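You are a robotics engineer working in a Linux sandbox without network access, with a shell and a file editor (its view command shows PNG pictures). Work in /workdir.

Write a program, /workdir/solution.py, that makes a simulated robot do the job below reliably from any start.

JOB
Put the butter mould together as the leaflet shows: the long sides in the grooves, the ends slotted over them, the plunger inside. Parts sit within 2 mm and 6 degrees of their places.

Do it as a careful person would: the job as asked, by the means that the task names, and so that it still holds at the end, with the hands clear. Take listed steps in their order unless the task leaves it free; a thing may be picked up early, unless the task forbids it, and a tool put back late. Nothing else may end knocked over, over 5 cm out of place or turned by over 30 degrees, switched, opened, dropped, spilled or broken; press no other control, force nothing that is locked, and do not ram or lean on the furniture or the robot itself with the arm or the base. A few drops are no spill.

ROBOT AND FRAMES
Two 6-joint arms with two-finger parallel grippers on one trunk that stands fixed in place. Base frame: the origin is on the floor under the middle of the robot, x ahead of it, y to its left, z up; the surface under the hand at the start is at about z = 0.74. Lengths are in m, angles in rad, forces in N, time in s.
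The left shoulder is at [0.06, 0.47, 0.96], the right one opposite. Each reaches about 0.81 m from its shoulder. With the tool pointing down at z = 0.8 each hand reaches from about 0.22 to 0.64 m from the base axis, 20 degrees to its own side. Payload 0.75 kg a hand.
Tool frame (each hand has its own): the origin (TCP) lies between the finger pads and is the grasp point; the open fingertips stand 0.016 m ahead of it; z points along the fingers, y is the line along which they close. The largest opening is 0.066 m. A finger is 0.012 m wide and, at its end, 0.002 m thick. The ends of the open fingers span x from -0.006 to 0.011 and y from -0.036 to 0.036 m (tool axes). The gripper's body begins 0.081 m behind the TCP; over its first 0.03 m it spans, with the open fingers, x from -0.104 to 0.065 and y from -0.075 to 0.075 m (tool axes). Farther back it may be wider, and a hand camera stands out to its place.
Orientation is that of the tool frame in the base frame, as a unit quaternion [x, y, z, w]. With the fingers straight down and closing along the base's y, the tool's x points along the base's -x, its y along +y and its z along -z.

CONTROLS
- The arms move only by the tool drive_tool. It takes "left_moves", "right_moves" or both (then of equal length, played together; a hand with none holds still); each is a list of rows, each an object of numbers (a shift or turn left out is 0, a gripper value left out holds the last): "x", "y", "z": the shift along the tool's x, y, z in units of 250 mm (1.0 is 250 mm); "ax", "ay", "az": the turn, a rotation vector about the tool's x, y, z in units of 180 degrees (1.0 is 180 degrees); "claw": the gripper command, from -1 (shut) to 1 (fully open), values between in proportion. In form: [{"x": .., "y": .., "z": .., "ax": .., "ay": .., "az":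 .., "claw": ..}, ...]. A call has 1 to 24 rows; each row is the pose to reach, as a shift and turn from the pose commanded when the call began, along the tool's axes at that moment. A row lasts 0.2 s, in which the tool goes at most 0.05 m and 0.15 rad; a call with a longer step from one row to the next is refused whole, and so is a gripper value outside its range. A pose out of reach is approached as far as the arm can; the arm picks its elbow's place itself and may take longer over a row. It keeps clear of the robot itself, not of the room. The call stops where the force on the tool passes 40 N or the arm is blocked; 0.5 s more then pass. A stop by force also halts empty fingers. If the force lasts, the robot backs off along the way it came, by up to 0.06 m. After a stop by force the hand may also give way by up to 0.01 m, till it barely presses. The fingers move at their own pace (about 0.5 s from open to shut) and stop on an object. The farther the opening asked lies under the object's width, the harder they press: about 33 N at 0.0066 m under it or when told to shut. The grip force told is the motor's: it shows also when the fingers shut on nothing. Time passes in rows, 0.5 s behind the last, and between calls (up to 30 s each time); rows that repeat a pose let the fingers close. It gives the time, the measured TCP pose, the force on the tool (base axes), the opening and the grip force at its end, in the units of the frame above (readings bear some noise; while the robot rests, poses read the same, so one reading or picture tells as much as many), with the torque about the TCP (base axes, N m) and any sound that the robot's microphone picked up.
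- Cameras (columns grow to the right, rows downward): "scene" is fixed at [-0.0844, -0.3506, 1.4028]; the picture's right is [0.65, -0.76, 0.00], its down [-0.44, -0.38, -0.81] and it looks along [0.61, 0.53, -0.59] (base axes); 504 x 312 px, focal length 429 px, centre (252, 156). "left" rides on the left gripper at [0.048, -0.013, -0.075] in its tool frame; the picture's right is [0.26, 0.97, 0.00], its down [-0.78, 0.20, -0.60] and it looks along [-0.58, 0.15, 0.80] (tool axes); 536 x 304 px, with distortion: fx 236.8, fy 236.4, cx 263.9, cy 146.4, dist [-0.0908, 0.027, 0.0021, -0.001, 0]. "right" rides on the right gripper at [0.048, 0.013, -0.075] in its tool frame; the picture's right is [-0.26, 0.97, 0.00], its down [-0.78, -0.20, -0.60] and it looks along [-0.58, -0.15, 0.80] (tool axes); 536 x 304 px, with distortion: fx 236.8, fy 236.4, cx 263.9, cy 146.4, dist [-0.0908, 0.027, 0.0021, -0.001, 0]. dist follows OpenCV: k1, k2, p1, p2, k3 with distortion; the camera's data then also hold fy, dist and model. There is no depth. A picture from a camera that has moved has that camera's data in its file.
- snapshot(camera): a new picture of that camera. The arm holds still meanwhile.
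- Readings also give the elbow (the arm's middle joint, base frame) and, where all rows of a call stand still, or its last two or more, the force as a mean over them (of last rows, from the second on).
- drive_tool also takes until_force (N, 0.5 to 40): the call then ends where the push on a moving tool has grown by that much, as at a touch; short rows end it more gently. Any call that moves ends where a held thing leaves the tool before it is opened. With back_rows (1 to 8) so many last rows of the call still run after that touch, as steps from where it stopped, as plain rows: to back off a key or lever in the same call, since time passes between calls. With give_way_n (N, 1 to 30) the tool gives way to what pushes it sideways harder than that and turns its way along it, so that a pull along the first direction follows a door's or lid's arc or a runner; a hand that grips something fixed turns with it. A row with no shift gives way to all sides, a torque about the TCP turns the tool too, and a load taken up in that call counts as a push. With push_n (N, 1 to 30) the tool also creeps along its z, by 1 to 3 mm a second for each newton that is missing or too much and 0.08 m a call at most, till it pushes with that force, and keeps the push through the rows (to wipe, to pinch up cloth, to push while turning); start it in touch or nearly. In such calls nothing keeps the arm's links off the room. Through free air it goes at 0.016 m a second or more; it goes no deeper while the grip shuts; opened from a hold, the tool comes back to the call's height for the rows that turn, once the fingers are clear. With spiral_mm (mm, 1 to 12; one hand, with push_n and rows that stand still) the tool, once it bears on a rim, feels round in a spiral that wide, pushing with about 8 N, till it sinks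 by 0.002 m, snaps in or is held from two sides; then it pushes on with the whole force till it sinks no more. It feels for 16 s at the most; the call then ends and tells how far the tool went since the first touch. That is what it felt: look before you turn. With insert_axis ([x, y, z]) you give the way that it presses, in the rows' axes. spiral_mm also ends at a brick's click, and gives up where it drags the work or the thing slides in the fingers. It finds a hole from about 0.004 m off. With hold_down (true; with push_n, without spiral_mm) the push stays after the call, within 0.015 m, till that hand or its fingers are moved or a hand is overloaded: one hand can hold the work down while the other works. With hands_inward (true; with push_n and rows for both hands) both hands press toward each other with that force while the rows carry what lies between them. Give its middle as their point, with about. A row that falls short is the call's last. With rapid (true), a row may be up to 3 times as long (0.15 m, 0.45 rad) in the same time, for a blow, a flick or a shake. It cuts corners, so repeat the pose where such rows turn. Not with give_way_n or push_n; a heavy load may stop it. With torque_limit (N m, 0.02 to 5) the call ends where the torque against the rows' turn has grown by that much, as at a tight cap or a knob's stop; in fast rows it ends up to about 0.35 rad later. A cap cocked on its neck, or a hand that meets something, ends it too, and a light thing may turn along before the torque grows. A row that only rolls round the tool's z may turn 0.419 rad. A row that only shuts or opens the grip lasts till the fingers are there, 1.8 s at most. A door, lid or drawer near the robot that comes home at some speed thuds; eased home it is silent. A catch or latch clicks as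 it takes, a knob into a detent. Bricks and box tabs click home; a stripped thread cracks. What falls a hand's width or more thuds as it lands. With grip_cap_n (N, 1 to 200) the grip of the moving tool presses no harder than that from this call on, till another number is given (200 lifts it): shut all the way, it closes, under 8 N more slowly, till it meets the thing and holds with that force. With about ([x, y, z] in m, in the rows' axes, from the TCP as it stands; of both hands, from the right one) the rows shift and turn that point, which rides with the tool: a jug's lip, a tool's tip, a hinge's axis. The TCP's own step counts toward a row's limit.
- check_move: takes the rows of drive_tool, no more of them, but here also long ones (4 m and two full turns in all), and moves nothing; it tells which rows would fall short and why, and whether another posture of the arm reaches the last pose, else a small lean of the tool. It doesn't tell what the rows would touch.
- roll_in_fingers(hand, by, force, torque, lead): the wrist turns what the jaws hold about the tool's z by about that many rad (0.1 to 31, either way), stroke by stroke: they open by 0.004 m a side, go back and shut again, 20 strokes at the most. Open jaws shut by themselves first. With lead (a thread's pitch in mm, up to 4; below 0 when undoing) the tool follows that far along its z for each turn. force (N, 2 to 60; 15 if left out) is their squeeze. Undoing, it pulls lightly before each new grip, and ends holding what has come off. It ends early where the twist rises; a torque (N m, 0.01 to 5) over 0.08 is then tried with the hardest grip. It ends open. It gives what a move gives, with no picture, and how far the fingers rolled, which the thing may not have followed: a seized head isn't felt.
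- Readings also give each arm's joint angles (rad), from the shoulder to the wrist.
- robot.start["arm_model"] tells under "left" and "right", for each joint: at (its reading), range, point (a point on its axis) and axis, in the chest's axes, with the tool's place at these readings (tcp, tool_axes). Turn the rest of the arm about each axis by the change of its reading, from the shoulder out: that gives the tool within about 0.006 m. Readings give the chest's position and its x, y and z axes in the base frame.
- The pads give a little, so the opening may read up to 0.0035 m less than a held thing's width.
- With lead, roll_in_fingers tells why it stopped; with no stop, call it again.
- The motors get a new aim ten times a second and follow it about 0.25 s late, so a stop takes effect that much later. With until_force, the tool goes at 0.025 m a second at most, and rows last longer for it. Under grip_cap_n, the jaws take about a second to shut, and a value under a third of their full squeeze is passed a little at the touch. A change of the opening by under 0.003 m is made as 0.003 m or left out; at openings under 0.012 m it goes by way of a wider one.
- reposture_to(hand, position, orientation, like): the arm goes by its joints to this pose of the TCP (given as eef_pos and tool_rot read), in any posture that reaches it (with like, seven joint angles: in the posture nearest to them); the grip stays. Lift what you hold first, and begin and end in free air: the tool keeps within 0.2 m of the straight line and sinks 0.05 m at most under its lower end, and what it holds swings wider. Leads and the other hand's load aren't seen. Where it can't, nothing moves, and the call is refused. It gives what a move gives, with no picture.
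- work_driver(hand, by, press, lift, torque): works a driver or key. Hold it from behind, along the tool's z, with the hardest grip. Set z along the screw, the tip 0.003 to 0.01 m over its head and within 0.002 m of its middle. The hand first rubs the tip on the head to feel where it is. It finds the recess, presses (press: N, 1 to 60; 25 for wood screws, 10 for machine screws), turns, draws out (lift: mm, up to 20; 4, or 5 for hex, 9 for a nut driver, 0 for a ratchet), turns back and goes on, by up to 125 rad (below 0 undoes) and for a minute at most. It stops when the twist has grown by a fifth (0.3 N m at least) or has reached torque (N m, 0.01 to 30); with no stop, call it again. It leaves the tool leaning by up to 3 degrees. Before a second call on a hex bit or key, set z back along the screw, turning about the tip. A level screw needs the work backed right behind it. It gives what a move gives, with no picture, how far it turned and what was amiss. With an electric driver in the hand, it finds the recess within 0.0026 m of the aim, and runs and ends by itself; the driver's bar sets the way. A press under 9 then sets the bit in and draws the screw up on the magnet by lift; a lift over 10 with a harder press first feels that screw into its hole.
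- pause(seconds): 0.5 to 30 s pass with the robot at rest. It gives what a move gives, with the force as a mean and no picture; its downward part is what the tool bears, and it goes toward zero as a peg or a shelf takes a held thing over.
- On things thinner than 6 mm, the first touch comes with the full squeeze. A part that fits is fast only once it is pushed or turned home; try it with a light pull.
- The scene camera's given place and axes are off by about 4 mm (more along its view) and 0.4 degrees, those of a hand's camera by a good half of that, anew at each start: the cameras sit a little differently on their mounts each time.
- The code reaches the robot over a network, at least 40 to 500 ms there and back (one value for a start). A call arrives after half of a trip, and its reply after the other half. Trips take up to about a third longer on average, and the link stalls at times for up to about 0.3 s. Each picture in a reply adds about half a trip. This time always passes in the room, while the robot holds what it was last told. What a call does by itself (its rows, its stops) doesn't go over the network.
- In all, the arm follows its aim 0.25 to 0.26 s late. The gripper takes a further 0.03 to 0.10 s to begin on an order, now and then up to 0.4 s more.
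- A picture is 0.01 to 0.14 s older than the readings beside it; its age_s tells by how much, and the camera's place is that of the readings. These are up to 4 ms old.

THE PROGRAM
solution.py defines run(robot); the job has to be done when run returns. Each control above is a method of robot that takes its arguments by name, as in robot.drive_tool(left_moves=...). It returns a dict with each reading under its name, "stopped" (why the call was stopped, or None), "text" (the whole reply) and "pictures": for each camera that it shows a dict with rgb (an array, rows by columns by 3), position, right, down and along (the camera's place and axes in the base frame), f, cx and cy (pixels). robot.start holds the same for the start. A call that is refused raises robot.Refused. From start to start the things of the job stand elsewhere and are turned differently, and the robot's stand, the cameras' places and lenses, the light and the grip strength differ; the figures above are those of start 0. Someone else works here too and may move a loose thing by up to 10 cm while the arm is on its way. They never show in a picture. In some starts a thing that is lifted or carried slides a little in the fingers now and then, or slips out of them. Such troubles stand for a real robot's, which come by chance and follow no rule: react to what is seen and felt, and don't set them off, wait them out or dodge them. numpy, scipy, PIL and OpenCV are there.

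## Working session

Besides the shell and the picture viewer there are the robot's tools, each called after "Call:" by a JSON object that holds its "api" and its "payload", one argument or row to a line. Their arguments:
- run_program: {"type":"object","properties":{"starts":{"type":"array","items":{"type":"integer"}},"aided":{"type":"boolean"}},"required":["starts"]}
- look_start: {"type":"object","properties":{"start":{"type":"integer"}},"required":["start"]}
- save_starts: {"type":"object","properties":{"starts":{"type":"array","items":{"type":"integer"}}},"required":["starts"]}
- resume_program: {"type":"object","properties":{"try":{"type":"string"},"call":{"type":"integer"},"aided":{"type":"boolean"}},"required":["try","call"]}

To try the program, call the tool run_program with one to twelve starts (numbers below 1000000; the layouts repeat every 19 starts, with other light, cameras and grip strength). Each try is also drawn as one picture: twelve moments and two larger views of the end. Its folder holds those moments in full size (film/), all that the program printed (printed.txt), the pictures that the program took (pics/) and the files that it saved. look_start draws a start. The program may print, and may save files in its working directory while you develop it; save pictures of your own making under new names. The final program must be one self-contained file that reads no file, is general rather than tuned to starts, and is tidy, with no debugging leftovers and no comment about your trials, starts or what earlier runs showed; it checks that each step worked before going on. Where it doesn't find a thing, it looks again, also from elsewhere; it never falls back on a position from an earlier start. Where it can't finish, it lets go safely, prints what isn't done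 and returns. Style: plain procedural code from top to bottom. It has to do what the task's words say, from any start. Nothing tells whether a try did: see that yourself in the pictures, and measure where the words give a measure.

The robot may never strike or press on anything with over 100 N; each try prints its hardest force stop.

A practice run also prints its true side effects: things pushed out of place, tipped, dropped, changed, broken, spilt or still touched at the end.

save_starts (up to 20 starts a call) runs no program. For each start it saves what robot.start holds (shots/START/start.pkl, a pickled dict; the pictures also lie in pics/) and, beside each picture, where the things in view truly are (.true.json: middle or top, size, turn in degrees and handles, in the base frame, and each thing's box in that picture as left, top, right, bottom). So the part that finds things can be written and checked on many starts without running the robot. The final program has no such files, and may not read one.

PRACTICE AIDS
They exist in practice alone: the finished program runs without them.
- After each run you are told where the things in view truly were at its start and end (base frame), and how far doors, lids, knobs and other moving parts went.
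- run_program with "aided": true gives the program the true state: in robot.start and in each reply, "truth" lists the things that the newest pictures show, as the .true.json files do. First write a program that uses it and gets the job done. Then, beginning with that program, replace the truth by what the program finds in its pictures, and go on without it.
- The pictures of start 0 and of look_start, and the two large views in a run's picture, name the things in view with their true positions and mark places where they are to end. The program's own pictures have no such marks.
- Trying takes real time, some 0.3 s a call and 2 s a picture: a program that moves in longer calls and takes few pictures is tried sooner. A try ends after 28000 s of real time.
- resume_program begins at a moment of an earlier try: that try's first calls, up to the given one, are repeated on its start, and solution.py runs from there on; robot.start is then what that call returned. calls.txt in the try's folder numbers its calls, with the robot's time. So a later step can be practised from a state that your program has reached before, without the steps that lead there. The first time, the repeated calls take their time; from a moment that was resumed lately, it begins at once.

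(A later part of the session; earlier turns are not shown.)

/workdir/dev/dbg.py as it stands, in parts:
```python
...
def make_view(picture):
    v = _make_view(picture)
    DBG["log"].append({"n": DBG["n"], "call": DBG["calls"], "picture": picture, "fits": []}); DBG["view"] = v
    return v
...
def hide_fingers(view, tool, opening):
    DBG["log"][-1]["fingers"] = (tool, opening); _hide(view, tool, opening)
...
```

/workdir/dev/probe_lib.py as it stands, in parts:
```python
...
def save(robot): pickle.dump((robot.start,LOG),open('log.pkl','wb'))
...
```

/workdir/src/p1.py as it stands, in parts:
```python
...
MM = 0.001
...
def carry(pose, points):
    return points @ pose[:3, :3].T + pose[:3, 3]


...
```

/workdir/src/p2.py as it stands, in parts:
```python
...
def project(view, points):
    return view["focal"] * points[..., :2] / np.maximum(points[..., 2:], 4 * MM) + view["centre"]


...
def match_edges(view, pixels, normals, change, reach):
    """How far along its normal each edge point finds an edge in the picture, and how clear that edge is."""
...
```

View /workdir/dev/z1.png

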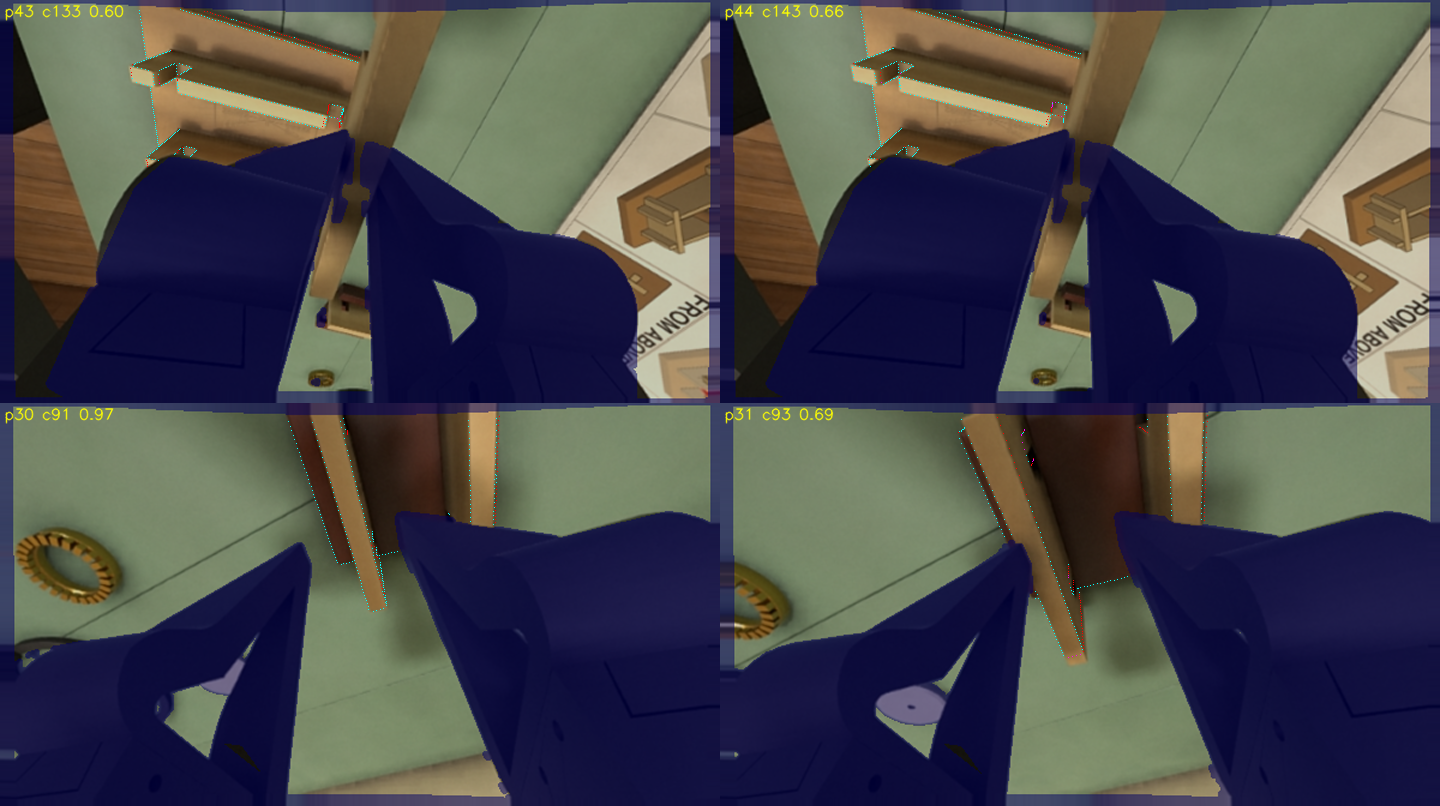

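```bash
cd /workdir; for s in 1 2; do sed 's/ sd [0-9. ]*/ /' runs/019_start$s/dbg.txt | awk '/fit_in plunger/{f=1} f' | grep -vE "sight|part (long|end)" | awk '!/DOWN/ || NR%4==0' | cut -c1-130; done; python dev/ov.py runs/019_start2 2 1.2 69-72
```

```text
c244 p73 CHECKPOINT fit_in plunger
c246 p74 part plunger ok m0.96 s83 moved [0.3 0.1 -0.3 | -0.19 0.02 -0.07] true-est [ 2.  1. -2.] tilt 1
c248 p75 part plunger ok m0.90 s29 moved [0.1 -0.0 -0.1 | -0.27 0.07 -0.12] true-est [ 3.  1. -2.] tilt 1
c250 p76 part plunger ok m0.99 s31 moved [0.2 -0.1 -0.4 | -0.32 0.05 0.01] true-est [ 3. -0. -2.] tilt 1
c250 p76 HOVER 0 [ 0.12 -0.85 55.57 -0.07 -0.05  0.17]
c253 p77 part plunger ok m0.99 s31 moved [0.2 -0.1 -0.4 | -0.34 0.05 0.01] true-est [ 3. -0. -2.] tilt 1
c253 p77 HOVER 2 [ 0.56 -1.05 53.76  0.   -0.05 -0.15]
c255 p78 part plunger ok m1.00 s32 moved [0.2 -0.2 -0.4 | -0.47 0.06 0.05] true-est [ 3. -0. -1.] tilt 1
c255 p78 HOVER 3 [ 0.84 -0.15 54.4  -0.11 -0.11 -0.19]
c257 p79 part plunger ok m0.98 s31 moved [0.2 -0.1 -0.4 | -0.41 0.06 -0.00] true-est [ 3.  0. -2.] tilt 1
c257 p79 HOVER 4 [-0.34 -0.89 56.73 -0.24  0.03 -0.06]
c258 p79 DOWN 52.7 [ 0.04 -0.45 52.26 -0.23 -0.05 -0.03]
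c262 p79 DOWN 36.7 [-1.35  0.57 37.3  -0.03  0.28  0.06]
c266 p79 DOWN 20.7 [-1.5   0.57 20.75 -0.04  0.31  0.04]
c270 p79 DOWN 4.7 [-1.81  0.46  4.99 -0.12  0.48  0.03]
c272 p79 SEAT plunger 0 1.6
c275 p79 CHECKPOINT inspect
c278 p80 part plunger FAILED m0.00 s0 moved [0.0 -0.0 0.0 | -0.00 -0.00 0.00] true-est [-1.  2. -0.] tilt 0
c278 p80 VIEW plunger 0.00 [ 4.34  0.85  0.05 -0.   -0.   -0.02]
c278 p80 VIEW long 1 0.98 [-0.07  0.1   0.09  0.01 -0.01  0.26]
c278 p80 VIEW long 2 0.94 [ 0.18 -0.07  0.03 -0.04 -0.01  0.05]
c278 p80 VIEW end 1 0.95 [ 0.04 -0.65  0.1  -0.07  0.07 -0.08]
c278 p80 VIEW end 2 0.99 [-0.9  -1.39  0.06  0.03  0.02  0.27]
c280 p81 part plunger FAILED m0.82 s14 moved [-2.6 -0.4 -0.1 | -0.01 0.03 -0.44] true-est [-0.  1. -0.] tilt 0
c280 p81 VIEW plunger 0.82 [ 1.51  0.51 -0.04 -0.03  0.03 -0.68]
c280 p81 VIEW long 1 0.80 [-0.51  0.27  0.04 -0.03  0.01 -0.43]
c280 p81 VIEW long 2 0.97 [ 0.49 -0.15  0.09 -0.04  0.03 -0.61]
c280 p81 VIEW end 1 0.93 [-0.36 -0.17  0.02 -0.08  0.03 -0.34]
c280 p81 VIEW end 2 0.95 [-0.54 -1.33  0.06  0.05  0.   -0.01]
c280 p81 INSPECT plunger [ 1.72  0.53 -0.01 -0.02  0.02 -0.47] [1.7 0.5 22.0 | 0.00 0.00 0.00]
c280 p81 INSPECT long 1 [-0.37  0.26  0.32  0.02  0.14 -0.08] [-0.4 -33.2 15.0 | 0.00 0.00 0.00]
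c280 p81 INSPECT long 2 [ 0.37 -0.22  0.07 -0.04  0.04 -0.21] [0.4 33.3 15.0 | 0.00 0.00 0.00]
c280 p81 INSPECT end 1 [-0.25 -0.43  0.37 -0.07  0.09 -0.33] [-54.6 -0.2 22.0 | 0.00 0.00 90.00]
c280 p81 INSPECT end 2 [-0.63 -1.3   0.13  0.05  0.04  0.02] [56.3 -0.6 22.0 | 0.00 0.00 90.00]
c282 p81 left offsets [ 0.02  0.96 -1.41  0.12  1.97  4.8 ] mount [ 1.65 -0.58 -2.31 -0.3   0.05  0.15]
c282 p81 right offsets [-0.22 -0.37  0.02  0.19  1.22 -1.13] mount [-0.56  1.64 -0.29  0.16  0.04 -0.01]
c217 p67 CHECKPOINT fit_in plunger
c219 p68 part plunger ok m0.98 s75 moved [-0.0 0.0 0.1 | 0.19 -0.03 -0.10] true-est [ 3.  3. -1.] tilt 0
c221 p69 part plunger ok m0.91 s49 moved [-0.5 1.2 0.7 | 0.02 -0.03 -0.29] true-est [ 3.  3. -2.] tilt 0
c223 p70 part plunger ok m0.90 s26 moved [0.5 -0.0 -0.5 | 0.15 0.03 0.13] true-est [ 3.  2. -2.] tilt 0
c223 p70 HOVER 0 [-0.17 -0.25 54.22  0.24  0.06  0.05]
c226 p70 DOWN 42.2 [-0.42 -0.6  43.48  0.16 -0.12  0.05]
c230 p70 DOWN 26.2 [-0.59 -0.69 27.17  0.15 -0.11  0.05]
c234 p70 DOWN 10.2 [-0.33 -0.75 11.35  0.15 -0.11  0.06]
c237 p70 SEAT plunger 0 3.4
c240 p70 CHECKPOINT inspect
c242 p71 part plunger FAILED m0.00 s0 moved [0.0 -0.0 -0.0 | 0.00 -0.00 0.00] true-est [ 4.  2. -0.] tilt 0
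c242 p71 VIEW plunger 0.00 [ 1.32 -1.21  0.02 -0.    0.01  0.02]
c242 p71 VIEW long 1 0.97 [ 0.49 -0.35 -0.04  0.06  0.05  0.28]
c242 p71 VIEW long 2 0.95 [ 0.11 -0.56 -0.04 -0.01 -0.    0.24]
c242 p71 VIEW end 1 0.96 [-0.94 -0.69 -0.02  0.05  0.01  0.08]
c242 p71 VIEW end 2 1.00 [-0.25 -0.87 -0.01  0.01  0.01  0.31]
c244 p72 part plunger FAILED m0.97 s13 moved [0.4 0.2 0.0 | -0.00 -0.00 0.12] true-est [ 4.  4. -0.] tilt 0
c244 p72 VIEW plunger 0.97 [ 1.77 -0.97  0.02 -0.   -0.    0.2 ]
c244 p72 VIEW long 1 0.84 [ 0.5  -0.27 -0.04  0.01 -0.02 -0.06]
c244 p72 VIEW long 2 0.99 [ 0.27 -0.65 -0.1  -0.03  0.05  0.05]
c244 p72 VIEW end 1 0.95 [-0.35 -0.82 -0.02  0.03 -0.   -0.02]
c244 p72 VIEW end 2 0.98 [-0.6  -1.3  -0.02  0.04  0.02  0.66]
c244 p72 INSPECT plunger [ 1.73 -1.01  0.02 -0.    0.    0.11] [1.7 -1.0 22.0 | 0.00 0.00 0.00]
c244 p72 INSPECT long 1 [ 0.46 -0.26  0.04  0.04  0.06  0.06] [0.5 -33.8 15.0 | 0.00 0.00 0.00]
c244 p72 INSPECT long 2 [ 0.24 -0.65 -0.08 -0.02  0.04  0.11] [0.2 32.8 15.0 | 0.00 0.00 0.00]
c244 p72 INSPECT end 1 [-0.66 -0.72 -0.02  0.06  0.02  0.11] [-54.3 -0.7 22.0 | 0.00 0.00 90.00]
c244 p72 INSPECT end 2 [-0.46 -1.14 -0.07  0.03  0.01  0.33] [56.1 -0.5 22.0 | 0.00 0.00 90.00]
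c246 p72 left offsets [-0.06  0.56 -0.94 -0.14  2.    1.05] mount [ 2.02  2.24 -0.59 -0.19 -0.06  0.  ]
c246 p72 right offsets [-0.17 -0.48  0.75 -1.22 -0.98  1.92] mount [ 1.39 -0.47 -0.49 -0.04  0.03  0.01]
```

View /workdir/dev/z1.png

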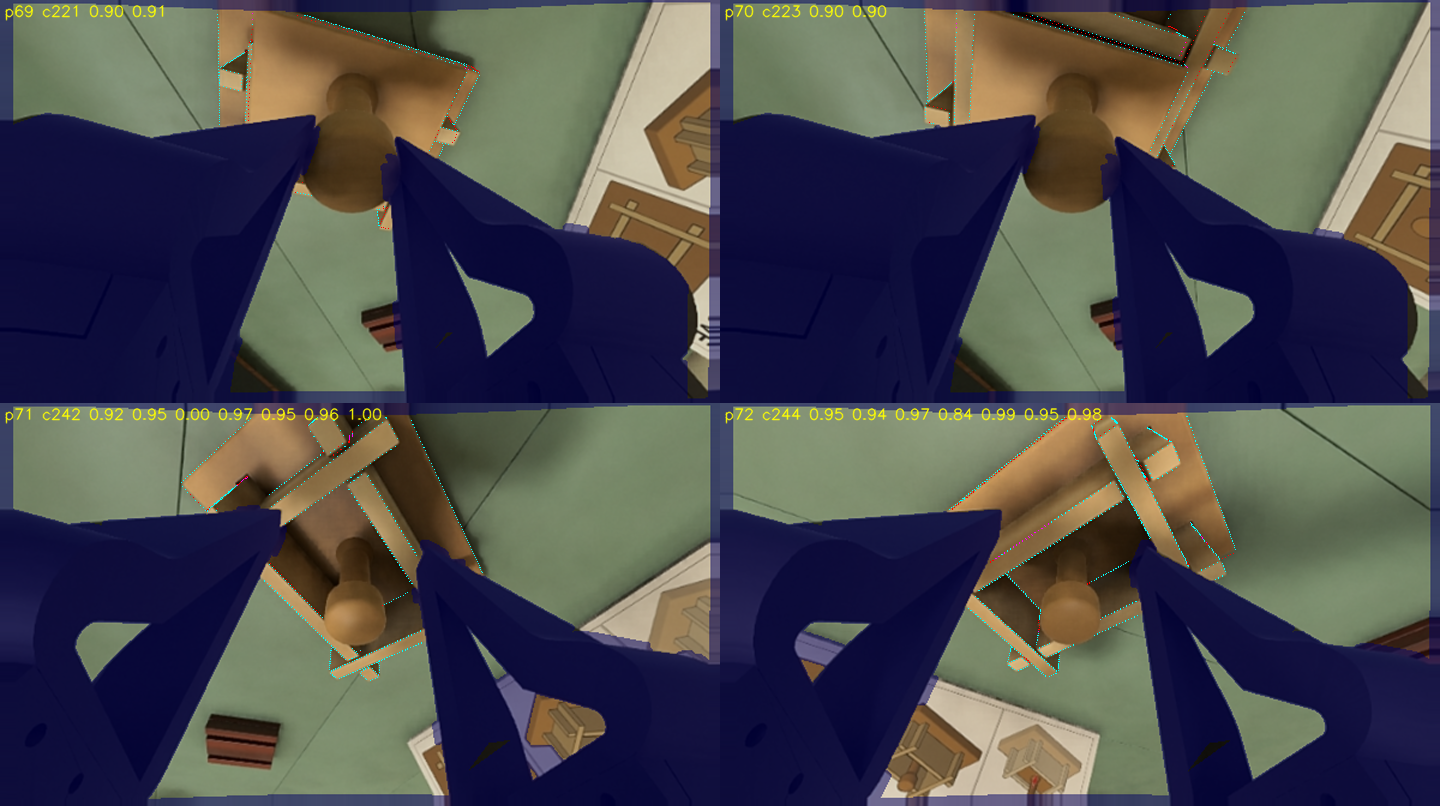

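```bash
cd /workdir; cat > dev/knob.py <<'EOF'
import sys,pickle
exec(open('/workdir/dev/ov.py').read().split("if __name__")[0])
from scipy.optimize import least_squares
def contour(eye,r,h,zc,n=40):
    R=np.array([r,r,h]);e=(eye-[0,0,zc])/R;u=np.cross(e,[0,0,1]);u/=norm(u);w=np.cross(e,u)/norm(e);a=np.arange(n)*2*np.pi/n
    return [0,0,zc]+R*(e/(e@e)+np.sqrt(1-1/(e@e))*(np.outer(np.cos(a),u)+np.outer(np.sin(a),w)))
D=[];ims=[]
for d in('019_start1','019_start2','017_start9'):
    for e in pickle.load(open('runs/'+d+'/log.pkl','rb')):
        for f in e['fits']:
            b=f['shape']['boxes']
            if b.shape==(7,2,3) and abs(b[0,1,1]-.0275)<1e-4 and 'start' in f['k'] and f['fit']['match']>.9:
                v=make_view(e['picture']);hide_fingers(v,*e['fingers']);D.append((v,f['fit']['pose']))
print(len(D));p=np.array([14,11,76.])
for it in range(4):
    obs=[]
    for v,P in D:
        c=carry(P,contour(inv(P)[:3,3],*p*MM));px=project(v,c);t=np.roll(px,-1,0)-np.roll(px,1,0);n=t[:,::-1]*[1,-1]/norm(t,axis=1)[:,None]
        off,cl=match_edges(v,px,n,np.zeros((len(px),3)),5 if it<2 else 3);obs.append((px+off[:,None]*n,n,cl))
    def res(p): return np.concatenate([((project(v,carry(P,contour(inv(P)[:3,3],*p*MM)))-q)*n).sum(1)*cl for (v,P),(q,n,cl) in zip(D,obs)])
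    s=least_squares(res,p,loss='cauchy',f_scale=.7);p=s.x;print(p,np.median(abs(s.fun[s.fun!=0])))
for v,P in D[:12]:
    im=np.clip(v['linear']**(1/2.2)*np.array([112,126,98.])*1.1,0,255).astype(np.uint8);px=project(v,carry(P,contour(inv(P)[:3,3],*p*MM)));c=px.mean(0);r=max(np.ptp(px,axis=0))*.9
    k=100/r;M=np.array([[k,0,100-k*c[0]],[0,k,100-k*c[1]]]);im=cv2.warpAffine(im,M,(200,200),flags=cv2.INTER_CUBIC)
    for q in (px-c)*k+100: cv2.circle(im,tuple(np.round(q).astype(int)),1,(0,255,255),-1)
    ims.append(im)
while len(ims)%6: ims.append(ims[0]*0)
Image.fromarray(np.vstack([np.hstack(ims[i:i+6]) for i in range(0,len(ims),6)])).save('dev/z1.png')
EOF
python dev/knob.py
```

```text
16
[1.48132299e+01 2.97328491e-04 8.03237760e+01] 0.5981153702912274
[1.48169592e+01 1.20628564e-04 8.02614889e+01] 0.5676818853668248
[1.47772138e+01 1.02550924e-04 8.03208419e+01] 0.530442421891817
[1.47705637e+01 2.05819193e-05 8.03285846e+01] 0.5486340870308648
```

View /workdir/dev/z1.png

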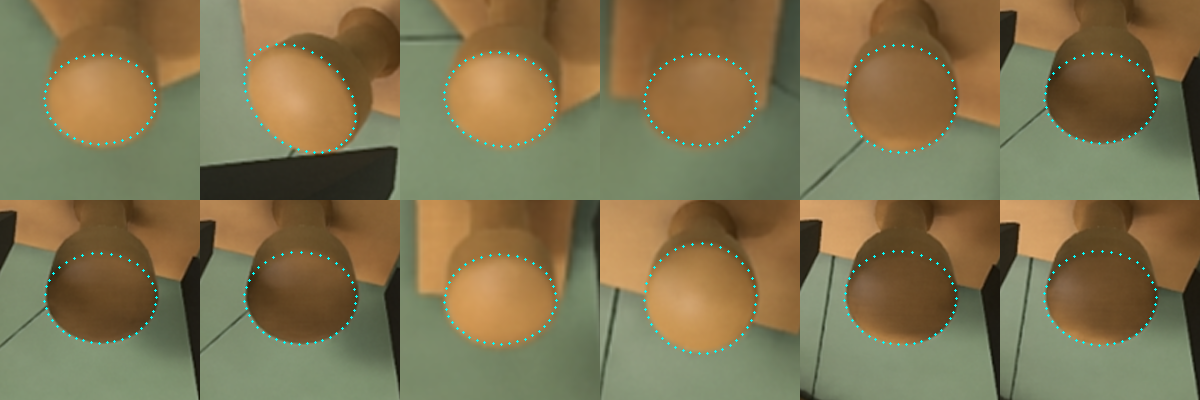

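```bash
cd /workdir; ls; wc -l src/*.py dev/*.py; cat src/p1.py src/p2.py
```

```text
dev
pics
runs
shots
solution.py
src
start0
   174 src/p1.py
   290 src/p2.py
   417 src/p3.py
   403 src/p4.py
    24 dev/an1.py
    24 dev/an2.py
    29 dev/an3.py
    30 dev/cal0.py
    28 dev/cal1.py
    28 dev/col.py
    86 dev/dbg.py
    34 dev/e1.py
    29 dev/e2.py
    21 dev/e3.py
    40 dev/e4.py
    46 dev/e5.py
    18 dev/e6.py
    25 dev/fing.py
    56 dev/fing2.py
    33 dev/geo.py
    28 dev/knob.py
    28 dev/ov.py
    48 dev/probe_lib.py
    13 dev/sheet.py
    11 dev/sum.py
    20 dev/t_hold.py
    19 dev/t_scene.py
    23 dev/t_slide.py
   112 dev/v0.py
    10 dev/z.py
  2147 total
"""Puts the butter mould together: long sides, ends, plunger.

The parts are found by colour and then measured by fitting their edges in the hand cameras' pictures. The same
measurements calibrate the arms. The left hand does all the fitting; what it can't reach is brought to it first.
Poses are 4x4 matrices in the robot's base frame. A part's frame has its origin in the middle of its underside,
x along its length and z up.
"""
import cv2
import numpy as np
from numpy.linalg import inv, norm
from scipy.spatial.transform import Rotation

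MM = 0.001
DEG = np.pi / 180
TABLE_Z = 0.74


# ---------------------------------------------------------------- poses

def shift(x=0.0, y=0.0, z=0.0):
    pose = np.eye(4)
    pose[:3, 3] = x, y, z
    return pose


def turn(axis, angle):
    i, j = {"x": (1, 2), "y": (2, 0), "z": (0, 1)}[axis]
    pose = np.eye(4)
    pose[i, i] = pose[j, j] = np.cos(angle)
    pose[j, i] = np.sin(angle)
    pose[i, j] = -pose[j, i]
    return pose


def from_vector(vector):
    """The pose of a shift and a rotation vector."""
    pose = shift(*vector[:3])
    pose[:3, :3] = Rotation.from_rotvec(vector[3:]).as_matrix()
    return pose


def to_vector(pose):
    return np.r_[pose[:3, 3], Rotation.from_matrix(pose[:3, :3]).as_rotvec()]


def carry(pose, points):
    return points @ pose[:3, :3].T + pose[:3, 3]


def on_table(x, y, yaw):
    return shift(x, y, TABLE_Z) @ turn("z", yaw)


def yaw_of(pose):
    return np.arctan2(pose[1, 0], pose[0, 0])


def wrap(angle, period=2 * np.pi):
    return (angle + period / 2) % period - period / 2


def apart(a, b):
    """Distance and angle between two poses."""
    vector = to_vector(inv(a) @ b)
    return norm(vector[:3]), norm(vector[3:])


def spread_of(*deviations):
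    return np.diag(np.square(np.hstack(deviations)))


HALF_TURN = turn("z", np.pi)
POINT_DOWN = turn("x", np.pi)


# ---------------------------------------------------------------- shapes of the things

TABLE, WOOD, BLOCK, GROOVE = range(4)
THICK = 10 * MM
BASE_TOP = 22 * MM
GROOVE_Y, GROOVE_WIDTH, GROOVE_LENGTH, GROOVE_DEPTH = 33.5 * MM, 11.1 * MM, 152.5 * MM, 7 * MM
NOTCH_X = 55 * MM
LONG_LENGTH, LONG_HEIGHT = 150 * MM, 60 * MM
END_LENGTH, END_HEIGHT = 112 * MM, 52.6 * MM
PLUNGER_LENGTH, PLUNGER_WIDTH, KNOB_Z = 99 * MM, 55 * MM, 76 * MM
RACK_Y, RACK_FLOOR = 28 * MM, 8 * MM


def box(x0, x1, y0, y1, z0, z1):
    return np.array([[x0, y0, z0], [x1, y1, z1]])


def corners(block):
    return np.array([[x, y, z] for x in block[:, 0] for y in block[:, 1] for z in block[:, 2]])


def box_edges(block):
    points = corners(block)
    return [(points[i], points[i + step]) for step in (1, 2, 4) for i in range(8) if not i & step]


def make_shape(edges, boxes, stuff):
    """A shape is points along its edges, for fitting, and boxes of some stuff, for what hides what."""
    points, tangents = [], []
    for a, b in edges:
        count = int(norm(b - a) / (MM if abs(norm(b - a) - THICK) < MM else 2 * MM))
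        points += [a + (b - a) * i / count for i in range(1, count)]
        tangents += [(b - a) / norm(b - a)] * max(count - 1, 0)
    return {"points": np.array(points), "tangents": np.array(tangents), "boxes": np.array(boxes),
            "stuff": np.array(stuff)}


def join(*parts):
    """One shape out of (shape, pose) pairs that stand square to each other."""
    return {"points": np.vstack([carry(pose, shape["points"]) for shape, pose in parts]),
            "tangents": np.vstack([shape["tangents"] @ pose[:3, :3].T for shape, pose in parts]),
            "boxes": np.vstack([np.sort(carry(pose, shape["boxes"]), axis=1) for shape, pose in parts]),
            "stuff": np.concatenate([shape["stuff"] for shape, _ in parts])}


def board_shape(length, height, notch_x, notches_up):
    """A board on its edge, with two chamfered notches."""
    half, gap, lead, floor, neck = length / 2, 5.55 * MM, 7.2 * MM, height - 26.8 * MM, height - 3 * MM
    outline = [(-half, 0), (half, 0), (half, height)]
    for x in (notch_x, -notch_x):
        outline += [(x + lead, height), (x + gap, neck), (x + gap, floor), (x - gap, floor), (x - gap, neck),
                    (x - lead, height)]
    outline = np.array(outline + [(-half, height)])
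    faces = [np.insert(outline, 1, y, axis=1) for y in (-THICK / 2, THICK / 2)]
    edges = [pair for face in faces for pair in zip(face, np.roll(face, 1, axis=0))] + list(zip(*faces))
    spans = [(-half, half, floor)]
    for side, top in ((gap, neck), (lead, height)):
        spans += [(-half, -notch_x - side, top), (side - notch_x, notch_x - side, top), (notch_x + side, half, top)]
    boxes = [box(x0, x1, -THICK / 2, THICK / 2, 0, top) for x0, x1, top in spans]
    shape = make_shape(edges, boxes, [WOOD] * len(boxes))
    return shape if notches_up else join((shape, shift(z=height) @ turn("x", np.pi)))


def base_shape(open_grooves):
    slab = box(-95 * MM, 95 * MM, -67.5 * MM, 67.5 * MM, 0, BASE_TOP)
    grooves = [box(-GROOVE_LENGTH / 2, GROOVE_LENGTH / 2, y - GROOVE_WIDTH / 2, y + GROOVE_WIDTH / 2,
                   BASE_TOP - MM, BASE_TOP + 0.02 * MM) for y in open_grooves]
    rims = [(a, b) for groove in grooves for a, b in box_edges(groove) if min(a[2], b[2]) > BASE_TOP]
    return make_shape(box_edges(slab) + rims, [slab] + grooves, [WOOD] + [GROOVE] * len(grooves))


def plunger_shape():
    plate = box(-PLUNGER_LENGTH / 2, PLUNGER_LENGTH / 2, -PLUNGER_WIDTH / 2, PLUNGER_WIDTH / 2, 0, THICK)
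    boxes = [plate]
    for radius, z0, z1 in ((9 * MM, THICK, 67 * MM), (14 * MM, 67 * MM, 85 * MM)):
        for a, b in ((0.97, 0.35), (0.73, 0.73), (0.35, 0.97)):
            boxes.append(box(-a * radius, a * radius, -b * radius, b * radius, z0, z1))
    return make_shape(box_edges(plate), boxes, [WOOD] * len(boxes))


def block_shape():
    slab = box(-45 * MM, 45 * MM, -50 * MM, 50 * MM, 0, 20 * MM)
    return make_shape(box_edges(slab), [slab], [BLOCK])


SHAPES = {"long": board_shape(LONG_LENGTH, LONG_HEIGHT, NOTCH_X, True),
          "end": board_shape(END_LENGTH, END_HEIGHT, GROOVE_Y, False),
          "plunger": plunger_shape(),
          "block": block_shape()}

# One finger as convex hulls in the tool frame, y counted outward from its pad.
FINGER = [MM * np.array(hull) for hull in (
    [(8.3, 0.2, 16.6), (-1.9, 0.1, 15.7), (6, 2, 16), (-5.8, 2.5, 15.9), (-25.2, 6.6, -48.9), (16.4, 23, -28.5),
     (2.8, 25.8, -24.8), (11.2, 1.3, -22.6)],
    [(17.3, 3.8, -43.8), (25, 6, -45), (27, 7, -52), (-5.6, 7.3, -45.9), (14, 25, -33), (18.1, 25, -34.2),
     (26.9, 25.8, -46.6), (27.2, 26, -52.4), (-13.5, 24.8, -38.4)],
    [(27, 7, -52), (27.7, 25.6, -53.3), (10.4, 3.2, -73.8), (12.5, 29.2, -65.3), (-24.6, 6.3, -50.5),
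     (-7.3, 1.5, -71.4)])]


# ---------------------------------------------------------------- pictures

def camera_pose(picture):
    pose = shift(*picture["position"])
    pose[:3, :3] = Rotation.from_matrix(np.array([picture[k] for k in ("right", "down", "along")]).T).as_matrix()
    return pose


def make_view(picture):
    """The picture without distortion, with its colours sorted into table, wood and draining block."""
    rgb = np.asarray(picture["rgb"], np.float32)
    focal, centre = picture["f"], np.array([picture["cx"], picture["cy"]]) - 0.5
    valid = np.ones(rgb.shape[:2], np.float32)
    if "dist" in picture:
        pad = np.array([32, 16])
        old = np.array([[focal, 0, centre[0]], [0, picture["fy"], centre[1]], [0, 0, 1]])
        centre = centre + pad
        new = np.array([[focal, 0, centre[0]], [0, focal, centre[1]], [0, 0, 1]])
        size = (rgb.shape[1] + 2 * int(pad[0]), rgb.shape[0] + 2 * int(pad[1]))
        maps = cv2.initUndistortRectifyMap(old, np.array(picture["dist"], float), None, new, size, cv2.CV_32FC1)
        rgb = np.clip(cv2.remap(rgb, *maps, cv2.INTER_CUBIC, borderMode=cv2.BORDER_REPLICATE), 0, 255)
        valid = cv2.remap(valid, *maps, cv2.INTER_NEAREST)
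    smooth = cv2.GaussianBlur(rgb, (0, 0), 0.8) + 4
    red, green, blue = smooth.transpose(2, 0, 1)
    greenish = (green > 1.02 * red) & (green > 1.1 * blue) & (green > 50)
    table = np.median(smooth[greenish], axis=0) if greenish.sum() > 300 else np.array([112.0, 126.0, 98.0])
    level = np.log(smooth / table).astype(np.float32)
    light, warm, yellow = level.mean(2), level[..., 0] - level[..., 1], level[..., 1] - level[..., 2]
    block = (warm > 0.38) & (warm - 0.6 * yellow > 0.42) & (light < -0.25)
    soft = np.log((cv2.GaussianBlur(rgb, (0, 0), 0.6) + 20) / (table + 16))
    return {"focal": focal, "centre": centre, "valid": valid > 0, "light": light,
            "table": (abs(warm) < 0.11) & (yellow > -0.13) & (light > -1.0),
            "wood": (warm > 0.2) & (yellow > 0.03) & (light > -1.3) & ~block,
            "block": block,
            "linear": ((cv2.GaussianBlur(rgb, (0, 0), 0.5) / table) ** 2.2).astype(np.float32),
            "tones": np.dstack([soft.mean(2), 2.5 * (soft[..., 0] - soft[..., 1]),
                                soft[..., 1] - soft[..., 2]]).astype(np.float32)}


def project(view, points):
    return view["focal"] * points[..., :2] / np.maximum(points[..., 2:], 4 * MM) + view["centre"]


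def rays_of(view, pixels):
    return np.c_[(pixels - view["centre"]) / view["focal"], np.ones(len(pixels))]


def grow(mask, pixels):
    kernel = cv2.getStructuringElement(cv2.MORPH_ELLIPSE, (2 * pixels + 1,) * 2)
    return cv2.dilate(mask.astype(np.uint8), kernel) > 0


def fill_hull(canvas, pixels, value):
    hull = cv2.convexHull(np.round(np.clip(pixels, -4000, 4000) * 8).astype(np.int32))
    cv2.fillConvexPoly(canvas, hull, int(value), shift=3)


def draw_fingers(view, tool, opening, hulls=FINGER):
    """Where the fingers are in the picture; tool is in the camera's frame."""
    canvas = np.zeros(view["valid"].shape, np.uint8)
    for hull in hulls:
        for side in (1, -1):
            fill_hull(canvas, project(view, carry(tool, (hull + [0, opening / 2, 0]) * [1, side, 1])), 1)
    return canvas > 0


def hide_fingers(view, tool, opening):
    plain = (view["wood"] & (view["light"] > -0.9)) | (view["table"] & (view["light"] > -0.5))
    fingers = grow(draw_fingers(view, tool, opening), 4) & ~plain
    view["valid"] = view["valid"] & ~grow(cv2.morphologyEx(fingers.astype(np.uint8), cv2.MORPH_OPEN, None), 1)


def find_camera_offset(view, mount, opening):
    """How far the camera sits off its given place, across its view, from where the fingertips show."""
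    dark = cv2.GaussianBlur(np.clip((-0.75 - view["light"]) * 4, -1, 1), (0, 0), 0.7)
    tips = np.arange(dark.shape[0])[:, None] < 0.62 * dark.shape[0]
    near = grow(draw_fingers(view, inv(mount), opening, FINGER[:1]), 25) & tips & view["valid"]

    def misfit(offset):
        mask = draw_fingers(view, inv(mount @ shift(*offset)), opening, FINGER[:2])
        rim = near & grow(~mask, 7)
        return 3 * (norm(offset) / MM) ** 2 + dark[rim & grow(mask, 7) & ~mask].sum() - dark[rim & mask].sum()

    best = np.zeros(2)
    for step, count in ((MM, 6), (0.25 * MM, 3)):
        best = min((best + step * (np.array(cell) - count) for cell in np.ndindex((2 * count + 1,) * 2)), key=misfit)
    return best


def draw_shape(view, shape, pose):
    """The shape's stuff in each pixel; pose is in the camera's frame."""
    canvas = np.zeros(view["valid"].shape, np.uint8)
    for i in np.argsort(shape["stuff"] != BLOCK, kind="stable"):
        points = carry(pose, corners(shape["boxes"][i]))
        if points[:, 2].min() > 10 * MM:
            fill_hull(canvas, project(view, points), shape["stuff"][i])
    return canvas


def cast(rays, bodies):
    """Depth, stuff and face of what each ray of the camera meets first among the (shape, pose) bodies."""
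    depth, stuff, face = np.full(len(rays), 9.0), np.full(len(rays), TABLE), np.zeros(len(rays), int)
    rows = np.arange(len(rays))
    for number, (shape, pose) in enumerate(bodies):
        way = rays @ pose[:3, :3]
        way[abs(way) < 1e-9] = 1e-9
        steps = (shape["boxes"] - inv(pose)[:3, 3])[:, :, None] / way
        enter, leave = np.minimum(steps[:, 0], steps[:, 1]), np.maximum(steps[:, 0], steps[:, 1]).min(2)
        reach = enter.max(2)
        reach[(reach > leave) | (reach < 0)] = 9.0
        first = reach.argmin(0)
        closer = reach[first, rows] < depth
        depth[closer] = reach[first, rows][closer]
        stuff[closer] = shape["stuff"][first][closer]
        face[closer] = 1 + 3 * number + enter[first, rows].argmax(1)[closer]
    return depth, stuff, face


# ---------------------------------------------------------------- fitting a shape's edges

# How light, warmth and yellowness change across an edge from one stuff to another.
TONES = {TABLE: np.array([0, 0, 0]), WOOD: np.array([0, 1, 0.2]), BLOCK: np.array([-0.8, 1.1, 0]),
         GROOVE: np.array([-1.2, 0.7, -0.2])}


def edge_normals(view, points, tangents):
    along = project(view, points + 0.1 * MM * tangents) - project(view, points)
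    length = norm(along, axis=1)
    return along[:, ::-1] * [1, -1] / (length[:, None] + 1e-12), length * 20


def visible_edges(view, shape, pose, others):
    """The edge points that show, the change of tone expected across each (0 if unknown) and their weights."""
    points = carry(pose, shape["points"])
    pixels = project(view, points)
    height, width = view["valid"].shape
    chosen = np.flatnonzero((points[:, 2] > 0.02) & (pixels > 1).all(1) & (pixels < [width - 2, height - 2]).all(1))
    column, row = np.round(pixels[chosen]).astype(int).T
    chosen = chosen[~grow(~view["valid"], 2)[row, column]]
    bodies = [(shape, pose)] + others
    chosen = chosen[cast(rays_of(view, pixels[chosen]), bodies)[0] > points[chosen, 2] - 0.7 * MM]
    normals, spacing = edge_normals(view, points[chosen], shape["tangents"][chosen] @ pose[:3, :3].T)
    beside = [cast(rays_of(view, pixels[chosen] + step * normals), bodies) for step in (-3, -0.4, 0.4, 3)]
    stuff, face = np.array([hit[1] for hit in beside]), np.array([hit[2] for hit in beside])
    tones = np.array([TONES[k] for k in range(4)])
    change = tones[stuff[2]] - tones[stuff[1]]
    change /= norm(change, axis=1, keepdims=True) + 1e-9
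    outline = stuff[1] != stuff[2]
    crowded = (stuff[0] != stuff[1]) | (stuff[2] != stuff[3])
    crowded |= ~outline & ((face[0] != face[1]) | (face[2] != face[3]))
    weights = np.minimum(spacing / 3, 1) * np.where(outline, 1, 0.5) * np.where(crowded, 0.15, 1)
    weights *= np.where((stuff[1] == WOOD) | (stuff[2] == WOOD), 1, 0.4)
    return chosen, change, weights


def match_edges(view, pixels, normals, change, reach):
    """How far along its normal each edge point finds an edge in the picture, and how clear that edge is."""
    steps = np.arange(-reach - 3.5, reach + 3.6, 0.5)
    line = pixels[:, None] + steps[:, None] * normals[:, None]
    sideways = normals[:, None, ::-1] * [1, -1]

    def profile(image):
        spots = [(line + k * sideways).astype(np.float32) for k in (-1, 0, 1)]
        return sum(cv2.remap(image, s[..., 0], s[..., 1], cv2.INTER_LINEAR, borderMode=cv2.BORDER_REPLICATE)
                   for s in spots) / 3

    tones = profile(view["tones"])
    slope = np.roll(tones, -2, 1) - np.roll(tones, 2, 1)
    signed = (slope * change[:, None]).sum(2)
    strength = np.where(change.any(1)[:, None], signed, norm(slope, axis=2))
    strength[profile((~view["valid"]).astype(np.float32)) > 0] = 0
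    peaks = (strength >= np.roll(strength, 1, 1)) & (strength > np.roll(strength, -1, 1)) & (abs(steps) <= reach)
    merit = peaks * np.clip(strength, 0, 0.35) * np.exp(-0.5 * (steps / (0.7 * reach)) ** 2)
    rows, best = np.arange(len(pixels)), np.clip(merit.argmax(1), 7, len(steps) - 8)
    # The place itself comes from linear light, in which blur doesn't shift an edge.
    window = best[:, None] + np.arange(-4, 5)
    colours = profile(view["linear"])[rows[:, None], window]
    rise = np.maximum((np.diff(colours, axis=1) * (colours[:, -1:] - colours[:, :1])).sum(2), 0) + 1e-12
    offset = (rise * (steps[window[:, 1:]] - 0.25)).sum(1) / rise.sum(1)
    return offset, np.clip((strength[rows, best] - 0.04) / 0.1, 0, 1) * (merit.max(1) > 0)


def fit_edges(view, shape, guess, spread, others, reaches=(10, 10, 7, 5, 4, 3, 2.5), start=None):
    """Fits the shape's pose in the camera's frame. spread is the guess's covariance, in the shape's own axes."""
    pose, prior = guess if start is None else start, inv(spread)
    for step, reach in enumerate(reaches):
        if step % 2 == 0:
            chosen, change, weights = visible_edges(view, shape, pose, others)
            if weights.sum() < 5:
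                return {"pose": guess, "support": 0.0, "match": 0.0, "spread": spread}
        local = shape["points"][chosen]
        pixels = project(view, carry(pose, local))
        normals, _ = edge_normals(view, carry(pose, local), shape["tangents"][chosen] @ pose[:3, :3].T)
        offset, clear = match_edges(view, pixels, normals, change, reach)
        found = pixels + offset[:, None] * normals
        for _ in range(3):
            points = carry(pose, local)
            error = ((project(view, points) - found) * normals).sum(1)
            pull = np.c_[normals, -(normals * points[:, :2]).sum(1) / points[:, 2]] * view["focal"] / points[:, 2:]
            pull = pull @ pose[:3, :3]
            jacobian = np.c_[pull, np.cross(local, pull)]
            trust = weights * clear / (1 + (error / (0.22 * reach)) ** 2)
            information = jacobian.T @ (jacobian * trust[:, None]) + prior
            gradient = jacobian.T @ (trust * error) + prior @ to_vector(inv(guess) @ pose)
            pose = pose @ from_vector(-np.linalg.solve(information, gradient))
    agrees = weights * (clear > 0.3) * (abs(error) < np.maximum(1, 0.45 * MM * view["focal"] / points[:, 2]))
    outline = weights * np.where(change.any(1), 1, 0.3)
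    return {"pose": pose, "support": agrees.sum(), "spread": inv(information),
            "match": (outline * (agrees > 0)).sum() / outline.sum()}


# ---------------------------------------------------------------- finding a shape by its colours

def colour_evidence(view, others):
    """Per stuff, how much each pixel speaks for it. What the other bodies cover tells nothing."""
    usable = view["valid"].copy()
    for shape, pose in others:
        usable &= draw_shape(view, shape, pose) == TABLE
    table, wood, block = (view[k] * usable.astype(np.float32) for k in ("table", "wood", "block"))
    pale = usable * (view["light"] > 0.1) * (1 - wood) * (1 - table)
    dark = usable * (view["light"] < -0.6) * (1 - table)
    return {TABLE: 0.6 * table - wood - block, WOOD: wood - table - pale - 0.4 * block,
            BLOCK: block + 0.3 * (dark - block) - table - pale - 0.4 * wood, GROOVE: dark - table - pale}


def slide_shape(view, evidence, shape, pose, reach):
    """Slides the shape's outline over the picture; gives the best score (1 at most) and its shift in pixels."""
    drawn = draw_shape(view, shape, pose)
    if not drawn.any():
        return -1.0, np.zeros(2)
    border = int(np.clip(7 * MM * view["focal"] / pose[2, 3], 2, 9))
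    x, y, width, height = cv2.boundingRect(drawn)
    x, y = x - border, y - border
    width, height = width + 2 * border, height + 2 * border
    drawn = np.pad(drawn, border)[y + border:y + border + height, x + border:x + border + width]
    total, pad = 0, reach + border
    for stuff, image in evidence.items():
        stencil = (grow(drawn, border) & (drawn == TABLE) if stuff == TABLE else drawn == stuff).astype(np.float32)
        if stencil.any():
            area = np.pad(image.astype(np.float32), pad)[y + border:, x + border:]
            total = total + cv2.matchTemplate(area[:height + 2 * reach, :width + 2 * reach], stencil, cv2.TM_CCORR)
    _, best, _, place = cv2.minMaxLoc(total)
    return best / (0.6 * grow(drawn, border).sum() + 0.4 * np.count_nonzero(drawn)), np.array(place) - reach


def drop_to_height(view, camera, pixels, height):
    rays = rays_of(view, np.atleast_2d(pixels)) @ camera[:3, :3].T
    return camera[:3, 3] + rays * ((height - camera[2, 3]) / np.minimum(rays[:, 2], -0.05))[:, None]


def search_near(view, camera, evidence, shape, seed, yaws, reach):
    """The best (score, pose) of the shape, resting like seed and turned by one of the yaws, near the seed."""
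    middle = (shape["boxes"][:, 0].min(0) + shape["boxes"][:, 1].max(0)) / 2
    best = (-1.0, seed)
    for yaw in yaws:
        pose = shift(*seed[:3, 3]) @ turn("z", yaw) @ shift(*-seed[:3, 3]) @ seed
        score, moved = slide_shape(view, evidence, shape, inv(camera) @ pose, reach)
        if score > best[0]:
            point = carry(pose, middle)
            pixel = project(view, carry(inv(camera), point)) + moved
            best = (score, shift(*drop_to_height(view, camera, pixel, point[2])[0] - point) @ pose)
    return best


def search_table(view, camera, shape, others, rest=np.eye(4)):
    """Likely poses of the shape anywhere on the table, the best first. rest is how it lies there."""
    evidence = colour_evidence(view, others)
    things = (evidence[WOOD] > 0.5) | (evidence[BLOCK] > 0.5)
    things = cv2.morphologyEx(things.astype(np.uint8), cv2.MORPH_OPEN, np.ones((2, 2)))
    rows, columns = np.nonzero(things & grow(view["table"], 6))
    spots = drop_to_height(view, camera, np.c_[columns, rows], TABLE_Z + 0.02)[:, :2]
    spots = spots[(spots > [0.18, -0.6]).all(1) & (spots < [0.85, 0.9]).all(1)]
    seeds = []
    while len(spots) > 15 and len(seeds) < 24:
        sample = spots[::len(spots) // 200 + 1]
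        near = norm(sample[:, None] - spots, axis=2) < 0.06
        seeds.append(spots[near[near.sum(1).argmax()]].mean(0))
        spots = spots[norm(spots - seeds[-1], axis=1) > 0.07]
    found = []
    for x, y in seeds:
        seed = on_table(x, y, 0) @ rest
        scale = view["focal"] / norm(seed[:3, 3] - camera[:3, 3])
        found.append(search_near(view, camera, evidence, shape, seed, np.arange(0, 180, 15) * DEG,
                                 int(0.06 * scale) + 2) + (scale,))
    found = sorted(found, key=lambda item: -item[0])[:4]
    found = [search_near(view, camera, evidence, shape, pose, np.arange(-12, 13, 4) * DEG, int(0.015 * scale) + 2)
             for _, pose, scale in found]
    return sorted(found, key=lambda item: -item[0])
```

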